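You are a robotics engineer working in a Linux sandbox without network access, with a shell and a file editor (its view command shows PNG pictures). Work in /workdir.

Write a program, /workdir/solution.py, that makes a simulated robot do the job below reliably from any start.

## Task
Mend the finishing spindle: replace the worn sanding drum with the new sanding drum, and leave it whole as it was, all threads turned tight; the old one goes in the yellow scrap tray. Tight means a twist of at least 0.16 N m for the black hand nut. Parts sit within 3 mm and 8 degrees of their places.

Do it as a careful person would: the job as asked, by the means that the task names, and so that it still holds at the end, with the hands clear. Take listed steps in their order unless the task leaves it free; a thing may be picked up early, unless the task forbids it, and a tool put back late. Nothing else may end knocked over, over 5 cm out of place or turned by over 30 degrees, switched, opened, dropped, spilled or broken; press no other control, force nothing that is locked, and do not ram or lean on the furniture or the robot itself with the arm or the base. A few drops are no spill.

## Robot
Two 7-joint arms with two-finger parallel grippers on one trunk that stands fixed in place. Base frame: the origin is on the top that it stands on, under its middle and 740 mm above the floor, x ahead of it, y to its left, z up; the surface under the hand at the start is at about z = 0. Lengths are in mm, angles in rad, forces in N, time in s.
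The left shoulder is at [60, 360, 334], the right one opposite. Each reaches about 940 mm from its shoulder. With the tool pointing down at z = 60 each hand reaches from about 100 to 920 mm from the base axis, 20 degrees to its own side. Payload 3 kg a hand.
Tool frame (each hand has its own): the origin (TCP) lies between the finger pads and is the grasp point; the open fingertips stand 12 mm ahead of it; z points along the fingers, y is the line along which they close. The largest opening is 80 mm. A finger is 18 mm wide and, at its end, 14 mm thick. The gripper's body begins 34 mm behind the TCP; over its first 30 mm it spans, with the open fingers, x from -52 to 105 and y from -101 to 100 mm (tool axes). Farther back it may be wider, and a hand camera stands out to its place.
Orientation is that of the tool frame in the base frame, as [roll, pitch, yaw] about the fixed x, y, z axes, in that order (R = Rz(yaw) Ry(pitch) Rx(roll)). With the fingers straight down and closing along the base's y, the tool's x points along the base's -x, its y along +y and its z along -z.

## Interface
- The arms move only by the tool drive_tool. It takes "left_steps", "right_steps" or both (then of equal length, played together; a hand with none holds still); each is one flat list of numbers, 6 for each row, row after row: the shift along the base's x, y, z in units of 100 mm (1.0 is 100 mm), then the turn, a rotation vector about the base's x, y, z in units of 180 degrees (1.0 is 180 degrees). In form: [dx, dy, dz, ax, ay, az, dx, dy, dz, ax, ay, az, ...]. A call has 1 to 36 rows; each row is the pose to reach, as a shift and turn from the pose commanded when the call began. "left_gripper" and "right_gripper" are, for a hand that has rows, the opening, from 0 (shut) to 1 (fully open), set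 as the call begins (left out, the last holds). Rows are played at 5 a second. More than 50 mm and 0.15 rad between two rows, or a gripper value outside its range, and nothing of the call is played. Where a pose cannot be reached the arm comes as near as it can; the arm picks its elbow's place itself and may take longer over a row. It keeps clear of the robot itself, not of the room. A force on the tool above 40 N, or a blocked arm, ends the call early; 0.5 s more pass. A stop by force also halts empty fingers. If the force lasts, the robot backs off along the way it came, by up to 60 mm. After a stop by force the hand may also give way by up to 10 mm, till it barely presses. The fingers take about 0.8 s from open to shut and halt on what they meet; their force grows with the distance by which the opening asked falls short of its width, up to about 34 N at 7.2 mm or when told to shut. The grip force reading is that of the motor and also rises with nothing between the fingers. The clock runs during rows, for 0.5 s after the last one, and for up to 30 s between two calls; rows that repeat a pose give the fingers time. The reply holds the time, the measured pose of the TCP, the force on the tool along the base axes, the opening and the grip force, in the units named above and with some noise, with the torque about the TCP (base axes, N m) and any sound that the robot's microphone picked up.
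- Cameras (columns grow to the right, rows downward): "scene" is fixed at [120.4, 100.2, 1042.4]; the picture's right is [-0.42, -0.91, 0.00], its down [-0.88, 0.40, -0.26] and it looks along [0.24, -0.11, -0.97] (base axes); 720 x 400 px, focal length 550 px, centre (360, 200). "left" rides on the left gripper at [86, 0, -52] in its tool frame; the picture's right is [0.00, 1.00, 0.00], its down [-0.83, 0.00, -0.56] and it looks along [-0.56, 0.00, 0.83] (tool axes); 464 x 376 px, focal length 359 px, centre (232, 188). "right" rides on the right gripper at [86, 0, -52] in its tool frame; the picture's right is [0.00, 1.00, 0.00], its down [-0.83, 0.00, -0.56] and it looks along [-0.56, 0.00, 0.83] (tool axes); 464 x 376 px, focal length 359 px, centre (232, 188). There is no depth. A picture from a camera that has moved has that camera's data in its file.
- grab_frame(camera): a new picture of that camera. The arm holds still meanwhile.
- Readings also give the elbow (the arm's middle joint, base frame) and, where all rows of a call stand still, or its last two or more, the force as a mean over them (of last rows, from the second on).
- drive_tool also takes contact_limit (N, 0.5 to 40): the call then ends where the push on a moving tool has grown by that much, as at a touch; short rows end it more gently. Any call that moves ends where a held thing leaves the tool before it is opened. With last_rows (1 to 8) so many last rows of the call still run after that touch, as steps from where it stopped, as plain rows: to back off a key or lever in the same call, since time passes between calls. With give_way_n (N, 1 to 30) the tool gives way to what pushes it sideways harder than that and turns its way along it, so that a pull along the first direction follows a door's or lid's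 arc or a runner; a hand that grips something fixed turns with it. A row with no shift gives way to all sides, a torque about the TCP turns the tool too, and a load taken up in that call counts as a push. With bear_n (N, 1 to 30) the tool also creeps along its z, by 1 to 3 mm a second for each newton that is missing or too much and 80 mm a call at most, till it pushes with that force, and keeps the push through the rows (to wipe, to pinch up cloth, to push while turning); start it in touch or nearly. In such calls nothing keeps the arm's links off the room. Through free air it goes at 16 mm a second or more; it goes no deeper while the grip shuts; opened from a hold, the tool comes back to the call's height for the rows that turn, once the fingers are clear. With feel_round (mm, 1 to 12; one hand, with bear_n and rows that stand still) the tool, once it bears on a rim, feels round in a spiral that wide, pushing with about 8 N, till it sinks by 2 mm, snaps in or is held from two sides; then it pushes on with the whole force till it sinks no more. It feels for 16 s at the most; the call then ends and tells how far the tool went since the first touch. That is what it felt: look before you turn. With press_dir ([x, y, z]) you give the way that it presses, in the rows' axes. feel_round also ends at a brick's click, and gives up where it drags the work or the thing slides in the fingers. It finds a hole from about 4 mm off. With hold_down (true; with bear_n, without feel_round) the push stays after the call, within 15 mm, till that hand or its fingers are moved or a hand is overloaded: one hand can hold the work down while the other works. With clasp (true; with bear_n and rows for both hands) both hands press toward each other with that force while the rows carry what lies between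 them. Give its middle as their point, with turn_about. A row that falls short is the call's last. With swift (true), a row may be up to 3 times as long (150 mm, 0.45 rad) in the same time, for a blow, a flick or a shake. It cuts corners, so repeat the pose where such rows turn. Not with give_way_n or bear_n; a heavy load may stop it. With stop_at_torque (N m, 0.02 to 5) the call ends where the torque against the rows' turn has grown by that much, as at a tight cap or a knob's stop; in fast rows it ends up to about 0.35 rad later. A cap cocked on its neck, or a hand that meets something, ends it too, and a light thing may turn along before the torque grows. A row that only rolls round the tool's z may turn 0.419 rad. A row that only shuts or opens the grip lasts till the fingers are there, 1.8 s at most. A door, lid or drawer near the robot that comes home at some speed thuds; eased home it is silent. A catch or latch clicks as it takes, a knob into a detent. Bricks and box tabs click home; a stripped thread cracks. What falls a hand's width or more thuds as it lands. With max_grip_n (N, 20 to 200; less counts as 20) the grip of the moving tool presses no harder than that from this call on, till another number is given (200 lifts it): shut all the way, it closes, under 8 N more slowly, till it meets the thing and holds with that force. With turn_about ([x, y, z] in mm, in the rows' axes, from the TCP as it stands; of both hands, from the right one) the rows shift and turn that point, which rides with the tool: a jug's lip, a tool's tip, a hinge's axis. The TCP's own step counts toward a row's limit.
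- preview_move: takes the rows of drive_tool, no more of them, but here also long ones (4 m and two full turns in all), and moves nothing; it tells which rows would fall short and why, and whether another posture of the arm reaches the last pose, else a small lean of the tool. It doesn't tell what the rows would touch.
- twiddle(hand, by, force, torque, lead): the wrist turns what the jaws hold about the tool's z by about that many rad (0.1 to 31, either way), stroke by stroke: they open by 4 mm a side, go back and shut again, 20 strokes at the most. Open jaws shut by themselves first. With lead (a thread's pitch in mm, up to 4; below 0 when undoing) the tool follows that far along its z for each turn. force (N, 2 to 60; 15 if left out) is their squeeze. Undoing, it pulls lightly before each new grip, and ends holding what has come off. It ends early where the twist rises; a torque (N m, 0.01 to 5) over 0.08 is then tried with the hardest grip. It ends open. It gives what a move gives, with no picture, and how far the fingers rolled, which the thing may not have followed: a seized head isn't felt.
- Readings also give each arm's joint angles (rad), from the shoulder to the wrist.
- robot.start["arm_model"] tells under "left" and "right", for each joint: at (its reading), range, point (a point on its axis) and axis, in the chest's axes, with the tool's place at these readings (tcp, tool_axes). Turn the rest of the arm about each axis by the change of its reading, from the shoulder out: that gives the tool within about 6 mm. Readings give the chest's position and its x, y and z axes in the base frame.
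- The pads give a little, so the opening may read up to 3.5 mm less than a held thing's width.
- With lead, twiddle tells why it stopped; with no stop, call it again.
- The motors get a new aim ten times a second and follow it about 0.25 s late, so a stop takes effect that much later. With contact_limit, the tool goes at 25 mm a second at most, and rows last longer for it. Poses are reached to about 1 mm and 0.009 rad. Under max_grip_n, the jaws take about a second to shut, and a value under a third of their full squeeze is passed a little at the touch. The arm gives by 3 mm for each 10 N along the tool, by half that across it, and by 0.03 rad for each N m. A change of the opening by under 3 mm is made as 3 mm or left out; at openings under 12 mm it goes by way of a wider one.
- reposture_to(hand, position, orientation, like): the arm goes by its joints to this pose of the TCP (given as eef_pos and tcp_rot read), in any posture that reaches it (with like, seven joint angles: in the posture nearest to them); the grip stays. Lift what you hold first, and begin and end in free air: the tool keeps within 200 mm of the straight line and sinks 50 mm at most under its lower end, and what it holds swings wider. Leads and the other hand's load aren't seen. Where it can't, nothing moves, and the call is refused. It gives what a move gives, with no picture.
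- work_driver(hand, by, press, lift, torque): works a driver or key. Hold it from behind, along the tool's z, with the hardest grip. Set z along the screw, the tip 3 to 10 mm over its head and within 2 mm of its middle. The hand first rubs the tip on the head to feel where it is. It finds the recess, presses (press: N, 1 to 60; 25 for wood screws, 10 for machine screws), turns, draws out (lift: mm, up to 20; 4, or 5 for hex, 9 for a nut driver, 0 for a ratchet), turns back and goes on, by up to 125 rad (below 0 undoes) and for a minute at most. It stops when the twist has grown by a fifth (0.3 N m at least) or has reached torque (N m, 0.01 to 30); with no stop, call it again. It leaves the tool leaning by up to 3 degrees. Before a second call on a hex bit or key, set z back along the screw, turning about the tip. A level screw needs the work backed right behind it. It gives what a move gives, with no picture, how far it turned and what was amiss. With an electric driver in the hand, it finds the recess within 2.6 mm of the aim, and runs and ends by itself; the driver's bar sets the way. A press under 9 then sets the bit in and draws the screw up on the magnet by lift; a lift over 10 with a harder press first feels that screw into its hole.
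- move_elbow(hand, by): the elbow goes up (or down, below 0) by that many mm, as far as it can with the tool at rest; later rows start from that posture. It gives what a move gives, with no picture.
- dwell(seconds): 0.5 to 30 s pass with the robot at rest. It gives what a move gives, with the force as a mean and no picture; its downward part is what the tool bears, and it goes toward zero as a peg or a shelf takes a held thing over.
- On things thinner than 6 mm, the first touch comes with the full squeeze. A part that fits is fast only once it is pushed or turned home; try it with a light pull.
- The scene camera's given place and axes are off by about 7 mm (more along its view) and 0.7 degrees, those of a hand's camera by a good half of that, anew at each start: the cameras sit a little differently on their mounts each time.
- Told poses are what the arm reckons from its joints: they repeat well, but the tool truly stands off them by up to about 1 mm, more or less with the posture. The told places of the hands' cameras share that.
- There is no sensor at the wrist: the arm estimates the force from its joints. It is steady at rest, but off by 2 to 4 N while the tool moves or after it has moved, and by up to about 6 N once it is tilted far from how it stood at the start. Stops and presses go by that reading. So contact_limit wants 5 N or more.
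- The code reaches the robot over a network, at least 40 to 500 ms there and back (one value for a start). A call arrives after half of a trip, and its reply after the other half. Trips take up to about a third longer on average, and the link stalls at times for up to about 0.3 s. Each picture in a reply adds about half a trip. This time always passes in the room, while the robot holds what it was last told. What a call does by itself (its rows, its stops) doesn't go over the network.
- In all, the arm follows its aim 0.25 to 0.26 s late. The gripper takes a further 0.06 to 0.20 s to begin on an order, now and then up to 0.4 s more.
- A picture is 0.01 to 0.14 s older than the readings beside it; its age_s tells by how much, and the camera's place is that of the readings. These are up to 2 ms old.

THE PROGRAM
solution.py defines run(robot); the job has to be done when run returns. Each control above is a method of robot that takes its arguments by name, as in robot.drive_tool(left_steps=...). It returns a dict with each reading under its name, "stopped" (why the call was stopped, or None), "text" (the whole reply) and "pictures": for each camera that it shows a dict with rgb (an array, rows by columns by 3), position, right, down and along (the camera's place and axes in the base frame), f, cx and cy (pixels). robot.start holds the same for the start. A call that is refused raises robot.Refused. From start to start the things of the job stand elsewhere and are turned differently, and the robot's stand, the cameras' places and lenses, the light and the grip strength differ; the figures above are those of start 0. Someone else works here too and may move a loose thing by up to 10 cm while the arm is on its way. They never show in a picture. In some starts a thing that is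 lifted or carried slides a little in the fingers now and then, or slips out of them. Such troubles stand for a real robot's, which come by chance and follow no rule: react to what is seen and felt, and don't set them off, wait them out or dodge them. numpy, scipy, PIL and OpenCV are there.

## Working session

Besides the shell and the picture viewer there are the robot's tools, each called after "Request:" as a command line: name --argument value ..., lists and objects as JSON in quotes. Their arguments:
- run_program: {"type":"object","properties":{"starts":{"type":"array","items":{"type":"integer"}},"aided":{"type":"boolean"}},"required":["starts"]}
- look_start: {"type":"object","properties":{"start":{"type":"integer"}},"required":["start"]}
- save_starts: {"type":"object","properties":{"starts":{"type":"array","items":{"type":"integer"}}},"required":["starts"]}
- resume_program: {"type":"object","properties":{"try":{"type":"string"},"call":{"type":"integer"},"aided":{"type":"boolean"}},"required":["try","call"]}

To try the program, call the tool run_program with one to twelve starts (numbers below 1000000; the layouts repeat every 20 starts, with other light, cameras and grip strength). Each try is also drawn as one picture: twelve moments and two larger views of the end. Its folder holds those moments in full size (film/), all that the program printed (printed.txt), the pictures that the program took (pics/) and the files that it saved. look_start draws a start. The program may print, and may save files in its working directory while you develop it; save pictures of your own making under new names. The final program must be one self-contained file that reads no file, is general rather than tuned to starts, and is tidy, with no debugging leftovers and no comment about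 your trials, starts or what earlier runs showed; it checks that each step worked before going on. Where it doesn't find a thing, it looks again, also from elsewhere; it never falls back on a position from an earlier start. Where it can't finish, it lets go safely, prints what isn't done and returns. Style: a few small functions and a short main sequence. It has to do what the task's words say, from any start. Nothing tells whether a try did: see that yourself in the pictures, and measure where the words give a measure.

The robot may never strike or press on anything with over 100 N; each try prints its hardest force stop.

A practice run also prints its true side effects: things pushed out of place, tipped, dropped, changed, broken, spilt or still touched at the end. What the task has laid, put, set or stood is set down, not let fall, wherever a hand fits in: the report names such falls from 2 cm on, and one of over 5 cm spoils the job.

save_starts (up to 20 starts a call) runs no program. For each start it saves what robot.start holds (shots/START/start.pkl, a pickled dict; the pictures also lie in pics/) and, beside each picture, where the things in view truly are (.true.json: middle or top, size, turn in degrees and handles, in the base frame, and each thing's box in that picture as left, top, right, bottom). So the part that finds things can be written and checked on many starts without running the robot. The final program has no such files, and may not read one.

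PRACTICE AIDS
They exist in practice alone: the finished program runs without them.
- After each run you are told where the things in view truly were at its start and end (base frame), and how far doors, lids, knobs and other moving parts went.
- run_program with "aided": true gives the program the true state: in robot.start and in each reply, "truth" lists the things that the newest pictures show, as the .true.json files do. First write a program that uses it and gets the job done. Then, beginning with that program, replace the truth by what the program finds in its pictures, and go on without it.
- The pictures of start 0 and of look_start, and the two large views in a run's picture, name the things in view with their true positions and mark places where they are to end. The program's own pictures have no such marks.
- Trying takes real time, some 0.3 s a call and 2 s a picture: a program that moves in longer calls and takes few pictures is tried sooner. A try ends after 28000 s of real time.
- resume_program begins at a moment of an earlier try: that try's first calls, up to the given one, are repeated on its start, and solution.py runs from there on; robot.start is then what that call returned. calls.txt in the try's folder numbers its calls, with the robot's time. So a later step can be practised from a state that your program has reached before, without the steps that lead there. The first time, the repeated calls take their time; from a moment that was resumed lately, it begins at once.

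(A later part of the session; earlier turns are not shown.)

View /workdir/tmp/m.png

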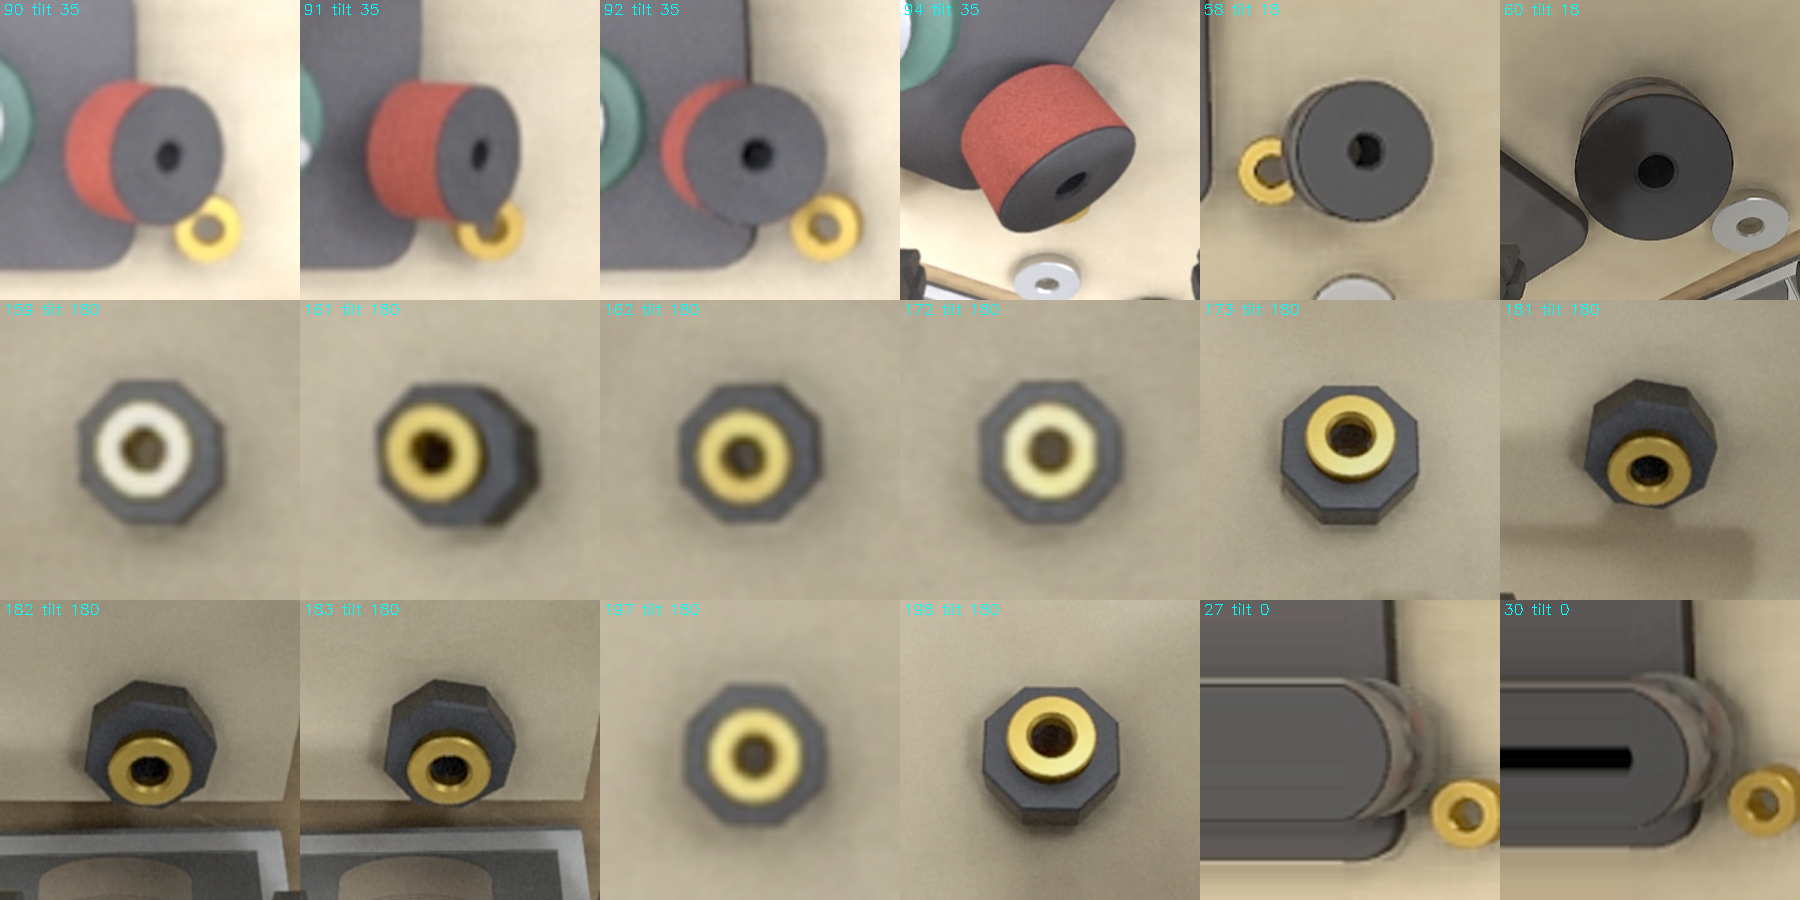

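```bash
cd /workdir && wc -l dev/sol.py && sed -n 1,420p dev/sol.py
```

```text
787 dev/sol.py
"""Mend the finishing spindle: swap the worn sanding drum for the new one.

Nut, flange and wheel are gripped from above, the spacer and the drums from the side. The right
hand takes the wheel, which waits too near the left shoulder; the left hand does the rest. Things
are found by fitting their outlines to pictures from the hand's camera.
Lengths are in mm. The place of a thing is its foot, the middle of its underside.
"""
from contextlib import suppress
from dataclasses import dataclass, replace

import cv2
import numpy as np
from scipy.spatial.transform import Rotation


@dataclass(frozen=True)
class Thing:
    name: str
    colour: str            # of its top face
    radius: float          # of that face, over the corners if it has any
    wall: tuple            # heights above the foot of the lower and upper edge of that face's wall
    bore: float = 0
    corners: int = 0
    oblong: float = 1      # short side over long side
    brim: float = 0        # radius of a wider body below
    seat: float = 0        # height of the foot on the spindle
    top_grip: float = 0    # height of the TCP above the foot in a grip from above
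    side_grip: float = 0   # the same from the side, for what sits too deep on the shaft for that
    rest: tuple = (0, 0)   # where it waits on the board, from the spindle
    flank: str = ""        # colour of the wall, if it can come to lie on that
    lying: bool = False

    def narrowest(self):
        return 2 * self.radius * self.oblong * (np.cos(np.pi / self.corners) if self.corners else 1)

    def on_side(self):
        """The same part lying on its wall: seen from above, an oblong."""
        radius = self.radius
        return replace(self, colour=self.flank, radius=radius * 2 ** 0.5, wall=(radius, radius), bore=0, corners=4,
                       oblong=self.wall[1] / (2 * radius), top_grip=radius + 1, side_grip=radius + 3,
                       rest=WORN.rest, lying=True)


NUT = Thing("hand nut", "dark", 18, (5, 20), 5, corners=8, seat=131, top_grip=19, rest=(112, 215), flank="dark")
FLANGE = Thing("flange", "grey", 20, (0, 8), 6.4, seat=122, top_grip=13.5, rest=(112, 135))
WHEEL = Thing("brush wheel", "wood", 21, (26, 36), 6.2, brim=47.5, seat=86, top_grip=39, rest=(-118, -20))
SPACER = Thing("spacer", "yellow", 13.7, (0, 14), 7, seat=72, top_grip=14, side_grip=16.5, rest=(45, 105),
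               flank="yellow")
WORN = Thing("worn drum", "dark", 27.5, (0, 34), 6.2, seat=38, top_grip=30, side_grip=28, rest=(45, 180), flank="grey")
NEW = replace(WORN, name="new drum", flank="red")
TIP = Thing("shaft's tip", "steel", 4.1, (0, 1), seat=141, top_grip=15, side_grip=15)
TRAY = Thing("scrap tray", "yellow", 90, (0, 26), corners=4, oblong=0.92)
STAND = Thing("spindle stand", "dark", 105, (0, 12), corners=4, oblong=0.87)

STEPS = [(NUT, "rest"), (FLANGE, "rest"), (WHEEL, "rest"), (SPACER, "rest"), (WORN, "tray"),
         (NEW, "spindle"), (SPACER, "spindle"), (WHEEL, "spindle"), (FLANGE, "spindle"), (NUT, "spindle")]

BOARD_Z, BOARD_HALF = 12, (140, 260)
PLATE_Z, PLATE_HALF = 24, (65, 75)
LEAFLET_X, LEAFLET_UP = 158, (-0.81, 0, 0.59)   # its lower edge, from the spindle; the normal of its face
THREAD_Z, PITCH = 140, 1.5                # where the nut meets its thread; the thread's pitch
TIGHT, LOOSEN = 0.35, 0.9                 # N m
CRUISE_Z = 200                            # at this height of the TCP any load clears the spindle
ROBOT_POSTS = [(15, 0, 60, 999), (60, 360, 100, 999), (60, -360, 100, 999)]   # x, y, radius, top
GAP_Y = 80                                # from here on to the left, the hand is clear of the mast
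LOOKOUT = np.array([380.0, 50.0, 380.0])
ABOVE, LEANING, SIDE = 90, 58, 38         # degrees by which the fingers dip below level in a grip
WRIST, FOLDED = 200, 300                  # from the TCP back to the wrist; its least distance from the shoulder
TRIES, BUMPS = 12, 4                      # for a step; for a hand in the whole job

# Tests on log brightness, log red/green and log green/blue, all taken relative to the board.
COLOURS = {
    "dark": lambda light, red, yellow: (light < -0.5) & (yellow < -0.06) & (-0.22 < red) & (red < 0.15),
    "grey": lambda light, red, yellow: (light > -0.7) & (yellow < -0.08) & (abs(red) < 0.22),
    "red": lambda light, red, yellow: red > 0.4,
    "steel": lambda light, red, yellow: (light > -0.6) & (yellow < -0.1),
    "yellow": lambda light, red, yellow: (yellow > 0.25) & (red < 0.35) | (light > 0.2),
    "wood": lambda light, red, yellow: (red > 0.04) & (red < 0.4) & (yellow > -0.08),
}


class Setback(Exception):
    """A step went wrong in a way that another try can mend."""


class Failure(Exception):
    """The job cannot go on."""


# ---------------------------------------------------------------- geometry

def pointing(heading, dip):
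    """Tool axes with the fingers along a heading, dipped below level (degrees), camera on top."""
    return Rotation.from_euler("yz", [90 + dip, heading], degrees=True).as_matrix() * [-1, -1, 1]


def downward(yaw=0.0):
    return pointing(180 + yaw, ABOVE)


UP = np.array([0.0, 0.0, 1.0])
OVERVIEW = pointing(180, 62)
SIDEWAYS = pointing(-100, SIDE)


def span(reach, step):
    return np.arange(-reach, reach + step / 2, step)


def grid(*axes):
    return np.stack(np.meshgrid(*axes, indexing="ij"), -1).reshape(-1, len(axes))


def patch(reach, step):
    return grid(span(reach, step), span(reach, step), [0])


def spokes(count, first=0.0):
    angles = first + np.arange(count) * 2 * np.pi / count
    return np.c_[np.cos(angles), np.sin(angles), np.zeros(count)]


def apart(a, b):
    """Distance as seen from above."""
    return np.linalg.norm(a[..., :2] - b[..., :2], axis=-1)


def at_height(place, z):
    return np.array([place[0], place[1], z])


def grasp(thing, turn):
    """From a thing's foot to the TCP that holds it; leaning fingers reach lower with their corners."""
    lean = at_height(turn[:, 2], 0)
    if turn is SIDEWAYS:
        return thing.side_grip * UP - 4 * lean
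    return (thing.top_grip + 6 * np.linalg.norm(lean)) * UP


def hover(thing, turn):
    """From a thing's foot to the TCP that has it in the middle of the picture."""
    return np.array([-22.0, 0.0, 180.0]) if thing is TRAY else grasp(thing, turn) - 58 * turn[:, 2]


def opening_for(thing):
    return float(np.clip(2 * thing.radius + 20, 48, 76))


def gripper_points(opening):
    """Points on the fingers, body, camera and wrist, in the tool frame."""
    half = opening / 2
    return np.vstack([grid([-9, 9], [-half - 14, -half, half, half + 14], [12]),
                      grid([-9, 9], [-half - 30, half + 30], [-18]),
                      grid([-22, 0, 22], span(100, 10), [-34]),
                      grid([-31, 31], span(100, 10), np.arange(-110, -40, 10)),
                      grid([-52, 60, 84, 108], [-15, 0, 15], [-40]),
                      *(55 * spokes(12) + (0, 0, z) for z in np.arange(-240, -100, 20))])


# ---------------------------------------------------------------- seeing

def log_colours(rgb):
    r, g, b = cv2.split(np.log(cv2.GaussianBlur(np.float32(rgb), (0, 0), 0.9) + 6))
    return np.dstack([(r + g + b) / 3, r - g, g - b])


def board_colour(rgb):
    """The board is the brightest large surface in the near half of an overview."""
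    colours = log_colours(rgb[:len(rgb) // 2]).reshape(-1, 3)
    return np.median(colours[colours[:, 0] > np.percentile(colours[:, 0], 65)], axis=0)


@dataclass
class View:
    """A picture in log colours, with the place and axes of its camera."""
    image: np.ndarray
    focal: float
    centre: np.ndarray
    place: np.ndarray
    axes: np.ndarray

    def pixels(self, points):
        seen = (points - self.place) @ self.axes.T
        return np.float32(self.centre + self.focal * seen[..., :2] / np.maximum(seen[..., 2:], 1))

    def colours(self, points):
        return cv2.remap(self.image, self.pixels(points), None, cv2.INTER_LINEAR, borderValue=(np.nan,) * 3)

    def shows(self, colour, points):
        return COLOURS[colour](*np.moveaxis(self.colours(points), -1, 0))

    def change(self, points, across):
        return np.nan_to_num(self.colours(points + across) - self.colours(points - across))

    def contrast(self, points, across):
        return np.linalg.norm(self.change(points, across) * [1, 1.5, 1.5], axis=-1)


def fit_mount(view, opening):
    """The camera's true place and axes in the tool frame, from the edges of the dark finger pads."""
    points, outward = [], []
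    for side in (-1, 1):
        for along in np.linspace(0, 1, 8):
            points += [[9, side * (opening / 2 + 3.5 + 4.5 * along), 9],
                       [9, side * (opening / 2 + 9), 10.5 * along - 3.5]]
            outward += [[0, 0, 1.5], [0, side, 0]]
    middle = np.mean(points, axis=0)
    swept = np.radians(np.cross(view.axes[2], points - middle))
    error = np.zeros(4)
    for reach, step, roll, gap in ((15, 1, 0, 0.9), (1.6, 0.4, 1.6, 0.5), (0.4, 0.1, 0.4, 0.35)):
        errors = error + grid(*[span(reach, step)] * 2, span(2 * reach, 2 * step), span(roll, 2 * step))
        edges = points - errors[:, None, :3] @ view.axes - errors[:, None, 3:] * swept
        rises = view.change(edges, gap * np.array(outward))[..., 0]
        best = np.tanh(2 * gap * rises).mean(1).argmax()
        error = errors[best]
    if (rises[best] > 0.15).mean() < 0.75:
        return None
    roll = Rotation.from_rotvec(np.radians(error[3]) * view.axes[2])
    return middle + roll.apply(view.place + error[:3] @ view.axes - middle), roll.apply(view.axes)


def outlines(thing):
    """The rim of a thing's top face and its outward normals, for each way it may be turned."""
    if not thing.corners:
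        return [(thing.radius * spokes(32), spokes(32))]
    half = np.pi / thing.corners
    rays, normals = spokes(32, np.pi / 32 - half), spokes(thing.corners).repeat(32 // thing.corners, axis=0)
    rim = thing.radius * np.cos(half) * rays / (rays * normals).sum(1, keepdims=True) * (thing.oblong, 1, 1)
    if thing.lying:
        rim[:, 2] = np.sqrt(np.abs(thing.wall[1] ** 2 - rim[:, 1] ** 2))
    angles = np.arange(0, 180 if thing.oblong < 1 else 360 / thing.corners, 5)
    return [(turn.apply(rim), turn.apply(normals)) for turn in Rotation.from_rotvec(np.radians(angles[:, None]) * UP)]


def silhouette(view, thing, feet, rim, normals):
    points = feet[:, None] + rim
    wall_shows = ((view.place - points) * normals).sum(-1, keepdims=True) > 0
    return points + np.where(wall_shows, thing.wall[0] - 2 * rim[:, 2:], thing.wall[1]) * UP


def likeness(view, thing, feet, rim, normals):
    """From 0 to 1 for each foot: face and brim have their colours and the silhouette stands out.
    Off the shaft the bore must show, too, and the face's colour must end at the silhouette."""
    tops, gap = feet[:, None] + thing.wall[1] * UP, (1 + thing.radius / 8) * normals
    coloured = view.shows(thing.colour, tops + rim * np.resize([0.65, 0.8], (32, 1)))
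    if thing.brim:
        coloured &= view.shows("dark", feet[:, None] + 0.85 * thing.brim * normals + thing.wall[0] * UP)
    edge = silhouette(view, thing, feet, rim, normals)
    score = coloured.mean(1) * np.tanh(5 * view.contrast(edge, gap)).mean(1)
    spill = view.shows(thing.colour, edge + 1.5 * gap).mean(1)
    if not thing.bore:
        return score * (1 - spill) ** 2 if thing.lying else score
    bore = np.tanh(4 * view.contrast(tops + 0.35 * rim[::4], 0.35 * rim[::4])).mean(1)
    return score * np.where(feet[:, 2] > PLATE_Z, 1, (0.4 + 0.6 * bore) * (1 - 0.6 * spill))


def sharpness(view, thing, feet, rim, normals):
    """For each foot, how exactly rim, silhouette and bore lie on edges of the picture."""
    tops = feet[:, None] + thing.wall[1] * UP
    across = 1.5 * np.linalg.norm(tops[0] - view.place) / view.focal * normals
    edges = [tops + rim, silhouette(view, thing, feet, rim, normals)]
    if thing.bore:
        edges.append(tops + rim * thing.bore / thing.radius)
    return sum(np.sqrt(view.contrast(edge, across) + 0.05).mean(1) for edge in edges)


def best_foot(rate, view, thing, feet):
    scores = np.max([rate(view, thing, feet, *outline) for outline in outlines(thing)], axis=0)
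    return feet[scores.argmax()], scores.max()


def locate(view, thing, feet):
    """The thing's exact foot near the likeliest of these feet, and how much it looks like the thing."""
    foot, score = best_foot(likeness, view, thing, feet)
    reach = 4 + thing.radius / 8
    for reach, step in ((reach, reach / 12), (0.7, 0.1)):
        foot, _ = best_foot(sharpness, view, thing, foot + patch(reach, step))
    return foot, score


# ---------------------------------------------------------------- a hand and its camera

class Hand:
    def __init__(self, robot, name):
        self.robot, self.name = robot, name
        self.load, self.dip, self.tint, self.bumps = None, ABOVE, None, 0
        self.read(robot.start)
        picture, model = robot.start["pictures"][name], robot.start["arm_model"][name]
        self.mount = ((picture["position"] - self.place) @ self.turn,
                      np.array([picture["right"], picture["down"], picture["along"]]) @ self.turn)
        self.optics = picture["f"], np.array([picture["cx"], picture["cy"]]) - 0.5
        self.easy_posture = robot.start[f"{name}_joint angles"]
        self.shoulder = np.array(model["point"][0])
        self.roll_sense = np.sign(np.dot(model["axis"][6], model["tool_axes"][2]))
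        self.roll_middle = np.mean(model["range"][6])

    def read(self, reply):
        self.place = np.array(reply[f"{self.name}_eef_pos"], float)
        self.turn = Rotation.from_euler("xyz", reply[f"{self.name}_tcp_rot"]).as_matrix()
        self.opening, self.squeeze = reply[f"{self.name}_grip_width"], reply[f"{self.name}_grip_force"]
        self.roll = reply[f"{self.name}_joint angles"][6]
        return reply.get("stopped")

    def holds(self, part):
        return self.squeeze > 8 and part.narrowest() - 7 < self.opening < 2 * part.radius + 3

    def drive(self, rows, **options):
        return self.read(self.robot.drive_tool(**{f"{self.name}_steps": np.ravel(rows).tolist()}, **options))

    def grip(self, opening):
        self.load = None
        self.drive(np.zeros(6), **{f"{self.name}_gripper": opening / 80}, max_grip_n=30)

    def twiddle(self, sense, torque):
        """Turn the nut along its thread till something ends it; tells what did."""
        start = self.place[2]
        for _ in range(8):
            stopped = self.read(self.robot.twiddle(hand=self.name, by=20 * sense, force=20, torque=torque,
                                                   lead=PITCH * sense))
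            if stopped or abs(self.place[2] - start) > 15:
                break
        return stopped or ""

    def swing_and_roll(self, turn):
        """Split a change of orientation so that the wrist rolls the way its joint has room for."""
        swing = Rotation.align_vectors([turn[:, 2]], [self.turn[:, 2]])[0]
        rest = (swing.as_matrix() @ self.turn).T @ turn
        rolls = np.arctan2(rest[1, 0], rest[0, 0]) + np.array([0, -2, 2]) * np.pi
        roll = min(rolls, key=lambda roll: abs(self.roll + self.roll_sense * roll - self.roll_middle))
        return swing.as_rotvec(), roll * self.turn[:, 2]

    def go(self, place, turn, step=35, **options):
        """One straight move; tells why it was stopped, if it was."""
        shift, (swing, roll) = place - self.place, self.swing_and_roll(turn)
        count = int(min(34, max(np.linalg.norm(shift) / step, np.linalg.norm([swing, roll]) / 0.14))) + 1
        shares = np.minimum(np.arange(1, count + 2) / count, 1)[:, None]
        turns = Rotation.from_rotvec(shares * swing) * Rotation.from_rotvec(shares * roll)
        stopped = self.drive(np.c_[shares * shift / 100, turns.as_rotvec() / np.pi], **options)
        if self.load and not self.holds(self.load):
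            self.load = None
            raise Setback("it slipped out of the fingers")
        return stopped

    def move(self, place, turn, within=3.0, **options):
        for _ in range(2):
            stopped = self.go(place, turn, **options)
            if stopped:
                self.bumps += 1
                raise (Setback if self.bumps <= BUMPS else Failure)(f"the {self.name} hand met something")
            if np.linalg.norm(self.place - place) < within:
                return
        if np.linalg.norm(self.place - place) > 8:
            raise Failure(f"the {self.name} hand cannot reach {place.round()}")

    def rise(self, step=35):
        if self.place[2] < CRUISE_Z - 3:
            self.move(at_height(self.place, CRUISE_Z), self.turn, step=step)

    def travel(self, place, turn):
        """Up, across and warily down, unless the hand is all but there."""
        if apart(place, self.place) > 20 or np.abs(turn - self.turn).max() > 0.1:
            self.rise()
            if place[2] < CRUISE_Z:
                self.move(at_height(place, CRUISE_Z), turn)
        self.move(place, turn, within=0.5, **({"contact_limit": 15} if place[2] < CRUISE_Z else {}))

    def lower(self, z, force):
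        """Lower the load, slowly at last, till it bears on something; tells how far above z that is."""
        for _ in range(9):
            before = self.place[2]
            goal, step = (z + 8, 4) if before > z + 11 else (z - 14, 1.5)
            touched = self.go(at_height(self.place, goal), self.turn, step=step, contact_limit=force)
            if self.place[2] < z + 2 or touched and (before - self.place[2] < 0.7 or "its limit" in touched):
                break
        return self.place[2] - z

    def unwind(self):
        """High up and empty-handed, bring back the elbow, which wanders in a long run of moves."""
        if not self.load:
            with suppress(self.robot.Refused):
                angles = Rotation.from_matrix(self.turn).as_euler("xyz")
                self.read(self.robot.reposture_to(hand=self.name, position=self.place.tolist(),
                                                  orientation=angles.tolist(), like=list(self.easy_posture)))

    def withdraw(self, middle):
        """Wait high up beside the work, out of the other hand's way."""
        side = np.sign(self.shoulder[1])
        waiting = np.array([400, middle[1] + side * 560, 380])
        if apart(waiting, self.place) > 30:
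            self.travel(np.array([420, side * 300, 380]), downward())
            self.move(waiting, downward(side * 20))
            self.unwind()

    def picture(self):
        return self.robot.grab_frame(camera=self.name)["pictures"][self.name]["rgb"]

    def look(self):
        """A view in the base frame, with the fingers blanked out."""
        view = View(log_colours(self.picture()) - self.tint, *self.optics,
                    self.place + self.turn @ self.mount[0], self.mount[1] @ self.turn.T)
        tips = self.place + grid([9], [2.5 - self.opening / 2, self.opening / 2 - 2.5], [10.5]) @ self.turn.T
        (u0, v0), (u1, v1) = view.pixels(tips).astype(int).clip(0)
        view.image[v0:, :u0] = view.image[v1:, u1:] = np.nan
        return view

    def calibrate(self):
        """Learn how the camera sits and how it renders the board, from a few overviews."""
        self.grip(60)
        pictures = []
        for shift in grid([0, -50], [50, 0, -50], [0]):
            self.travel(LOOKOUT + shift, OVERVIEW)
            pictures.append(self.picture())
            brightest = View(log_colours(np.max(pictures, axis=0)), *self.optics, *self.mount)
            mount = len(pictures) >= 3 and fit_mount(brightest, self.opening)
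            if mount:
                self.mount, self.tint = mount, np.median([board_colour(rgb) for rgb in pictures], axis=0)
                return
        raise Failure(f"the {self.name} camera does not see its own fingers")
```

```bash
cd /workdir && sed -n 420,820p dev/sol.py
```

```text
# ---------------------------------------------------------------- what is where

class Bench:
    def __init__(self):
        self.axis = LOOKOUT
        self.feet, self.tipped = {}, {}

    def on_shaft(self, thing):
        return thing in self.feet and self.feet[thing][2] > PLATE_Z

    def set_axis(self, place):
        self.axis = at_height(place, 0)
        for thing in filter(self.on_shaft, self.feet):
            self.feet[thing] = at_height(place, self.feet[thing][2])

    def note(self, thing, foot, tipped=False):
        self.feet[thing], self.tipped[thing] = foot if foot[2] > PLATE_Z else self.grounded(foot), tipped
        if self.on_shaft(thing):
            self.set_axis(foot)

    def grounded(self, places):
        """These places let down onto plate, board or table; things lean where the board ends."""
        off = np.abs(places[..., :2] - self.axis[:2])
        z = BOARD_Z * np.clip(1 - (off - BOARD_HALF).max(-1) / 35, 0, 1)
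        return places * [1, 1, 0] + np.where((off < PLATE_HALF).all(-1), PLATE_Z, z)[..., None] * UP

    def mouth(self, part):
        """Where a part comes to lie if it is slid over the shaft."""
        return at_height(self.axis, THREAD_Z if part is NUT else part.seat)

    def room(self, points, *ignored):
        """For each point, its distance from the robot and from all things but the ignored."""
        posts = np.array(ROBOT_POSTS + [(*foot[:2], max(thing.radius, thing.brim, 12), foot[2] + thing.wall[1])
                                        for thing, foot in self.feet.items() if thing not in ignored])
        room = np.maximum(apart(points[:, None], posts) - posts[:, 2], points[:, 2:] - posts[:, 3]).min(1)
        off_plate = (np.abs(points - self.axis) - (*PLATE_HALF, PLATE_Z)).max(1)
        off_leaflet = (points - self.axis - (LEAFLET_X, 0, 0)) @ LEAFLET_UP
        return room if STAND in ignored else np.min([room, off_plate, off_leaflet], axis=0)

    def hand_room(self, part, foot, turn):
        """The least room that the hand has on its way in to grip the part."""
        points = foot + gripper_points(opening_for(part)) @ turn.T
        way = np.linspace(hover(part, turn), grasp(part, turn), 3)
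        in_tray = apart(foot, self.feet[TRAY]) < 30
        return self.room(np.vstack(points + way[:, None]), part, TRAY if in_tray else None).min()

    def rest(self, part):
        """A free place on the board near where this part is meant to wait, rather further out than in."""
        wish = self.axis + (*part.rest, 0)
        if part is WHEEL:
            wish[1] = max(wish[1], GAP_Y)
        feet = self.grounded(wish + patch(90, 15))
        feet = feet[(feet[:, 2] == BOARD_Z) & (self.room(feet, part) > max(part.radius, part.brim) + 4)]
        for foot in sorted(feet, key=lambda foot: apart(foot, wish) - 0.6 * foot[0]):
            if self.hand_room(part, foot, SIDEWAYS if part.side_grip else downward()) > 0:
                return foot
        raise Failure(f"there is no room to put the {part.name} down")

    def where(self, part):
        if self.on_shaft(part):
            return "spindle"
        if self.tipped[part]:
            return "astray"
        if apart(self.feet[part], self.feet[TRAY]) < 45:
            return "tray"
        return "rest" if apart(self.feet[part], self.rest(part)) < 20 else "astray"


# ---------------------------------------------------------------- finding things

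def overlook(hand, near):
    """A view from high above, as near over this place as the arm goes with ease."""
    side = hand.shoulder[1]
    hand.travel(np.clip(near, (260, side - 510, LOOKOUT[2]), (400, side + 510, LOOKOUT[2])), OVERVIEW)
    hand.unwind()
    return hand.look()


def search(hand, bench, thing, near, least=0.5):
    """Find a thing around this place, then further afield; tells its foot and whether it lies on its side."""
    finds = []
    for shift in grid([0, -80], [0, -150, 150], [0]):
        view, step = overlook(hand, near + shift), max(4, thing.radius / 10)
        feet, threaded = at_height(hand.place, BOARD_Z) + grid(span(240, step), span(280, step), [0]), []
        if thing is not STAND:
            feet = bench.grounded(feet[feet[:, 0] < bench.axis[0] + LEAFLET_X])
            feet = feet[bench.room(feet, thing, TRAY, STAND) > thing.radius - 10]
        if thing.seat and bench.room(bench.mouth(thing)[None], thing, TIP) > -3:
            threaded = bench.mouth(thing) + patch(4, 2)
        finds.append((*locate(view, thing, np.vstack([feet, *threaded])), False))
        if thing.flank and finds[-1][1] < 0.75:
            finds.append((*locate(view, thing.on_side(), feet), True))
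        foot, score, tipped = max(finds, key=lambda find: find[1])
        if score > 0.75:
            break
    if score < least:
        raise Failure(f"the {thing.name} is nowhere to be seen")
    return foot, tipped


def survey(hand, bench):
    bench.set_axis(search(hand, bench, STAND, LOOKOUT)[0])
    for thing in (WORN, SPACER, WHEEL, FLANGE, TIP, NUT):
        bench.note(thing, at_height(bench.axis, thing.seat))
    for thing in (TRAY, NEW):
        bench.note(thing, *search(hand, bench, thing, bench.axis + (-40, -120, 0)))


def review(hand, bench, near):
    """Check that the loose things around a place are still where they were; search for those that are not."""
    view = overlook(hand, near)
    for thing, foot in list(bench.feet.items()):
        if apart(foot, near) < 200 and not bench.on_shaft(thing):
            if best_foot(likeness, view, thing, foot + patch(8, 2))[1] < 0.6:
                with suppress(Failure):
                    bench.note(thing, *search(hand, bench, thing, foot, least=0.7))


def ease(hand, bench, part, foot, turn):
    """How much room hand and arm have for this grip; below 0 they are cramped."""
    folding = apart(foot - WRIST * turn[:, 2], hand.shoulder) - FOLDED
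    return min(bench.hand_room(part, foot, turn), folding, 10)


def stance(hand, bench, part, foot, dip):
    """The easiest orientation for a grip at this dip."""
    if dip == SIDE or part is TRAY:
        return downward() if part is TRAY else SIDEWAYS
    reach = foot - hand.shoulder
    yaws = [yaw for yaw in span(180, 10) if abs(yaw - np.degrees(np.arctan2(reach[1], reach[0]))) < 100]
    yaw = max(yaws, key=lambda yaw: ease(hand, bench, part, foot, pointing(180 + yaw, dip)) - abs(yaw) / 25)
    return pointing(180 + yaw, dip)


def easiest_dip(hand, bench, part, *feet):
    """From above, unless the hand has to lean to hold the part at one of these places."""
    return max((ABOVE, LEANING), key=lambda dip: min(
        0, *(ease(hand, bench, part, foot, stance(hand, bench, part, foot, dip)) for foot in feet)))


def sight(hand, bench, thing, dip=ABOVE):
    """Measure a thing's place from close by. False if it had gone and had to be searched for."""
    foot = bench.feet[thing]
    turn = stance(hand, bench, thing, foot, dip)
    hand.travel(foot + hover(thing, turn), turn)
    before_plate = thing.side_grip and bench.on_shaft(thing)    # there the plate's edge could pass for a drum's
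    seen, score = locate(hand.look(), thing, foot + patch(6 if before_plate else 16, 2))
    if score > 0.45 and apart(seen, foot) < 15:
        bench.note(thing, seen)
        return True
    if bench.on_shaft(thing):
        stand, _ = search(hand, bench, STAND, foot)
        if apart(stand, bench.axis) > 12:
            bench.set_axis(stand)
            return False
    bench.note(thing, *search(hand, bench, thing, foot))
    return False


def sight_spindle(hand, bench, dip):
    """Measure the spindle's axis by the topmost part on it, or by the bare shaft."""
    parts = [part for part in (NUT, FLANGE, WHEEL, SPACER, NEW) if bench.on_shaft(part)]
    if not sight(hand, bench, parts[0] if parts else TIP, dip):
        raise Setback("the spindle was not where it had been")


def sight_lying(hand, shape, foot):
    """Measure a part on its side from straight above; tells its foot and the heading of its axis."""
    view = overlook(hand, foot + (60, 0, 0))
    foot, score = locate(view, shape, foot + patch(10, 2))
    if score < 0.45:
        raise Setback("it was not where it had been")
    _, normals = max(outlines(shape), key=lambda outline: sharpness(view, shape, foot[None], *outline)[0])
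    return foot, np.degrees(np.arctan2(normals[0, 1], normals[0, 0]))


# ---------------------------------------------------------------- handling parts

def screw_tight(hand, bench):
    """The nut is home only if the twist rises after it has run down the whole thread."""
    hand.load, start = None, hand.place[2]
    tight = "twist" in hand.twiddle(1, TIGHT)
    z = THREAD_Z - (start - hand.place[2])
    if not tight or z > NUT.seat + 2.5:
        bench.note(NUT, at_height(bench.axis, np.clip(z, NUT.seat, THREAD_Z - PITCH)))
        raise Setback("it did not draw tight on its seat")
    bench.note(NUT, at_height(bench.axis, NUT.seat))


def seize(hand, part, foot, turn):
    hand.travel(foot + hover(part, turn), turn)
    hand.move(foot + grasp(part, turn), turn, within=0.5, step=8, contact_limit=8)
    hand.grip(0)
    if not hand.holds(part):
        raise Setback("the fingers missed it")


def pick_up(hand, bench, part, dip):
    foot = bench.feet[part]
    if not bench.on_shaft(part) and bench.hand_room(part, foot, stance(hand, bench, part, foot, dip)) < -4:
        raise Failure(f"there is no room for the hand at the {part.name}")
    if not sight(hand, bench, part, dip):
        raise Setback("it was not where it had been")
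    foot = bench.feet[part]
    seize(hand, part, foot, stance(hand, bench, part, foot, dip))
    threaded = part is NUT and PLATE_Z < foot[2] < THREAD_Z
    if threaded and "come off" not in hand.twiddle(-1, LOOSEN):
        raise Setback("it did not come off its thread")
    hand.load, hand.dip = part, dip
    del bench.feet[part]
    hand.rise(step=12)


def set_down(hand, bench, part, foot):
    turn = stance(hand, bench, hand.load, foot, hand.dip)
    place = foot + grasp(hand.load, turn)
    hand.travel(place + 40 * UP, turn)
    if not -13 < hand.lower(place[2], 6) < 16:
        raise Setback("it did not come to stand where it should")
    hand.grip(opening_for(part) - 8)
    bench.note(part, foot)
    sight(hand, bench, part, min(hand.dip, ABOVE))


def stand_up(hand, bench, part):
    """Grip a lying part across its round and tip it on end at a free place. If there is only room
    to grip its faces, it gets there still lying, for the next try."""
    shape = part.on_side()
    hand.grip(opening_for(shape))
    foot, heading = sight_lying(hand, shape, bench.feet.pop(part))
    grips = [(dip, pointing(heading + yaw + skew, dip))
             for skew in (0, -20, 20) for dip in (ABOVE, LEANING, SIDE) for yaw in (0, 180, 90, 270)]
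    grips = [(dip, turn) for dip, turn in grips if turn[:2, 0] @ (hand.shoulder - foot)[:2] > 0]
    dip, turn = max(grips, key=lambda grip: min(0, ease(hand, bench, shape, foot, grip[1])))
    if bench.hand_room(shape, foot, turn) < -4:
        raise Failure(f"there is no room for the hand at the {part.name}")
    seize(hand, shape, foot, turn)
    hand.load, hand.dip = shape, SIDE if dip == ABOVE else dip + ABOVE - SIDE
    hand.rise(step=12)
    set_down(hand, bench, part, bench.rest(shape))


def slide_on(hand, bench):
    """Lower the load over the shaft; if it catches on the way, feel round for the bore."""
    part, foot = hand.load, bench.mouth(hand.load)
    turn = stance(hand, bench, part, foot, hand.dip)
    place = foot + grasp(part, turn)
    hand.travel(at_height(place, CRUISE_Z), turn)
    force = 7 if part is NUT else 10
    gap = hand.lower(place[2], force)
    if gap > 12:
        hand.drive(np.zeros(12), bear_n=8, feel_round=3, press_dir=[0, 0, -1])
        gap = hand.lower(place[2], force)
    if not -4 < gap < 12:
        raise Setback("it did not go down onto its seat")
    bench.note(part, foot)
    if part is NUT:
        screw_tight(hand, bench)
    hand.grip(opening_for(part))
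    sight(hand, bench, part, hand.dip)


def scrap(hand, bench):
    sight(hand, bench, TRAY)
    set_down(hand, bench, hand.load, bench.feet[TRAY] + 4 * UP)
    sight(hand, bench, TRAY)


def hop(hand, bench, part, goal):
    """One pick and place toward the goal; the way to and from the spindle leads over the part's rest."""
    hand.grip(opening_for(part))
    review(hand, bench, bench.rest(part))
    if bench.tipped[part]:
        return stand_up(hand, bench, part)
    at_spindle = bench.on_shaft(part) or goal == "spindle" and bench.where(part) == "rest"
    if bench.on_shaft(part) or goal == "spindle" and not at_spindle:
        goal = "rest"
    if at_spindle:
        dip = SIDE if part.side_grip else ABOVE
    else:
        dip = easiest_dip(hand, bench, part, bench.feet[part], bench.feet[TRAY] if goal == "tray" else bench.rest(part))
    if goal == "spindle":
        sight_spindle(hand, bench, dip)
    pick_up(hand, bench, part, dip)
    if goal == "spindle":
        slide_on(hand, bench)
    elif goal == "tray":
        scrap(hand, bench)
    else:
        set_down(hand, bench, part, bench.rest(part))


def recover(hand, bench, part):
    """After a setback: put down what is still held, rise with an open hand, and find what has fallen."""
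    if hand.load:
        with suppress(Setback):
            hand.rise(step=12)
            set_down(hand, bench, part, bench.rest(hand.load))
    if hand.load:
        raise Failure(f"the {part.name} could not be put down")
    hand.grip(opening_for(part))
    hand.rise()
    if part not in bench.feet:
        bench.note(part, *search(hand, bench, part, hand.place))


def bring(hand, bench, part, goal):
    """Move a part till it has been set down and seen at its goal: "rest", "tray" or "spindle"."""
    for _ in range(TRIES):
        try:
            hop(hand, bench, part, goal)
            if bench.where(part) == goal:
                return
        except Setback as setback:
            print(f"{part.name}: {setback}; trying again")
            recover(hand, bench, part)
    raise Failure(f"the {part.name} did not get to the {goal}")


def let_go(hand, bench):
    """Lower what is held, at a free place if the hand can get there; open the hand and take it away."""
    if hand.load:
        with suppress(Failure, Setback):
            foot = bench.rest(hand.load)
            hand.travel(at_height(foot, CRUISE_Z), stance(hand, bench, hand.load, foot, hand.dip))
    if hand.load:
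        with suppress(Setback):
            hand.lower(hand.load.top_grip, 6)
    hand.grip(80)
    hand.withdraw(bench.axis)


# ---------------------------------------------------------------- the job

def take_over(hand, other, bench):
    other.withdraw(bench.axis)
    if hand.tint is None:
        hand.calibrate()


def mend(left, right, bench, steps):
    """Work off the steps, taking each from the list when it is done."""
    take_over(left, right, bench)
    survey(left, bench)
    while steps:
        part, goal = steps[0]
        hand, other = (right, left) if part is WHEEL else (left, right)
        take_over(hand, other, bench)
        bring(hand, bench, part, goal)
        del steps[0]
        if part is NUT and not steps:
            for thing in (TRAY, WORN):
                sight(left, bench, thing)
            if bench.where(WORN) != "tray":
                steps.append((WORN, "tray"))


def run(robot):
    left, right, bench, steps = Hand(robot, "left"), Hand(robot, "right"), Bench(), list(STEPS)
    try:
        mend(left, right, bench, steps)
        print("The new drum is fitted, the nut is tight and the worn drum is in the scrap tray.")
    except (Failure, Setback, robot.Refused) as trouble:
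        print(f"Stopped: {trouble}. Not done:", ", ".join(f"{part.name} to the {goal}" for part, goal in steps))
    for hand in (left, right):
        with suppress(Failure, Setback, robot.Refused):
            let_go(hand, bench)
```

```bash
cd /workdir && cat dev/lab.sh dev/build.sh dev/sum.sh dev/ed.py; ls dev runs | head -120
```

```text
#!/bin/bash
cd /workdir; cat dev/sol.py dev/wrap.py <(sed "s/@PLAN@/$1/" dev/lab.py) > solution.py; python3 -m py_compile solution.py
#!/bin/bash
cd /workdir
if [ -n "$1" ]; then cat dev/sol.py dev/wrap.py <(sed "s/@PRANK@/$1/; s/@DROP@/$2/" dev/faults.py) > solution.py; else cat dev/sol.py dev/wrap.py > solution.py; fi
python3 -m py_compile solution.py
#!/bin/bash
for r in "$@"; do echo == $r; grep -E "leant|short|PRINT|thud|crack|click|stopped in row [0-9]+ \(\w+ hand\): the (force|held)|blocked" $r/log.txt | sed -E 's/ w=.* el=/ el=/; s/; the commanded pose.*//' | cut -c1-${W:-210} | head -${N:-24}; done
class Ed:
    def __init__(e,p='/workdir/dev/sol.py'): e.p=p; e.s=open(p).read()
    def rep(e,a,b,n=1):
        assert e.s.count(a)==n,(a,e.s.count(a)); e.s=e.s.replace(a,b)
    def between(e,a,b,new):
        i=e.s.index(a); j=e.s.index(b,i); e.s=e.s[:i]+new+e.s[j:]
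    def save(e): open(e.p,'w').write(e.s)
dev:
a1.py
a2.py
base.py
build.sh
col.py
dims.py
ds.py
e1.py
e10.py
e2.py
e3.py
e4.py
e5.py
e6.py
e7.py
e8.py
e9.py
ed.py
ev.py
ev2.py
ev3.py
ev4.py
ev5.py
ev6.py
ev7.py
ev8.py
faults.py
faults2.py
kin.py
lab.py
lab.sh
mk.sh
mont.py
ov.py
plan.py
plan2.py
sh.py
show.py
show2.py
sol.py
sol_v048.py
sol_v1.py
sum.sh
t1.py
t2.py
t8.py
v1.py
vis.py
wrap.py

runs:
003_start0
004_start0
005_start0
006_start0
007_start0
008_start0
009_start0
010_start0
011_start0
012_start0
013_start0
014_start1
014_start14
014_start15
015_start15
016_start15
017_start15
018_start15
019_start15
020_start15
021_start10
021_start2
021_start3
021_start4
021_start5
021_start6
021_start7
021_start8
022_start0
023_start0
023_start15
024_start15
025_start15
026_start15
027_start15
028_start14
028_start15
028_start17
028_start8
029_start10
029_start12
029_start2
029_start4
029_start5
029_start7
030_start0
030_start15
030_start4
031_start0
031_start15
031_start4
032_start0
032_start15
032_start4
033_start15
033_start4
034_start4
035_start4
036_start14
036_start15
036_start4
036_start6
037_start0
037_start12
037_start17
037_start8
038_start4
039_start4
```

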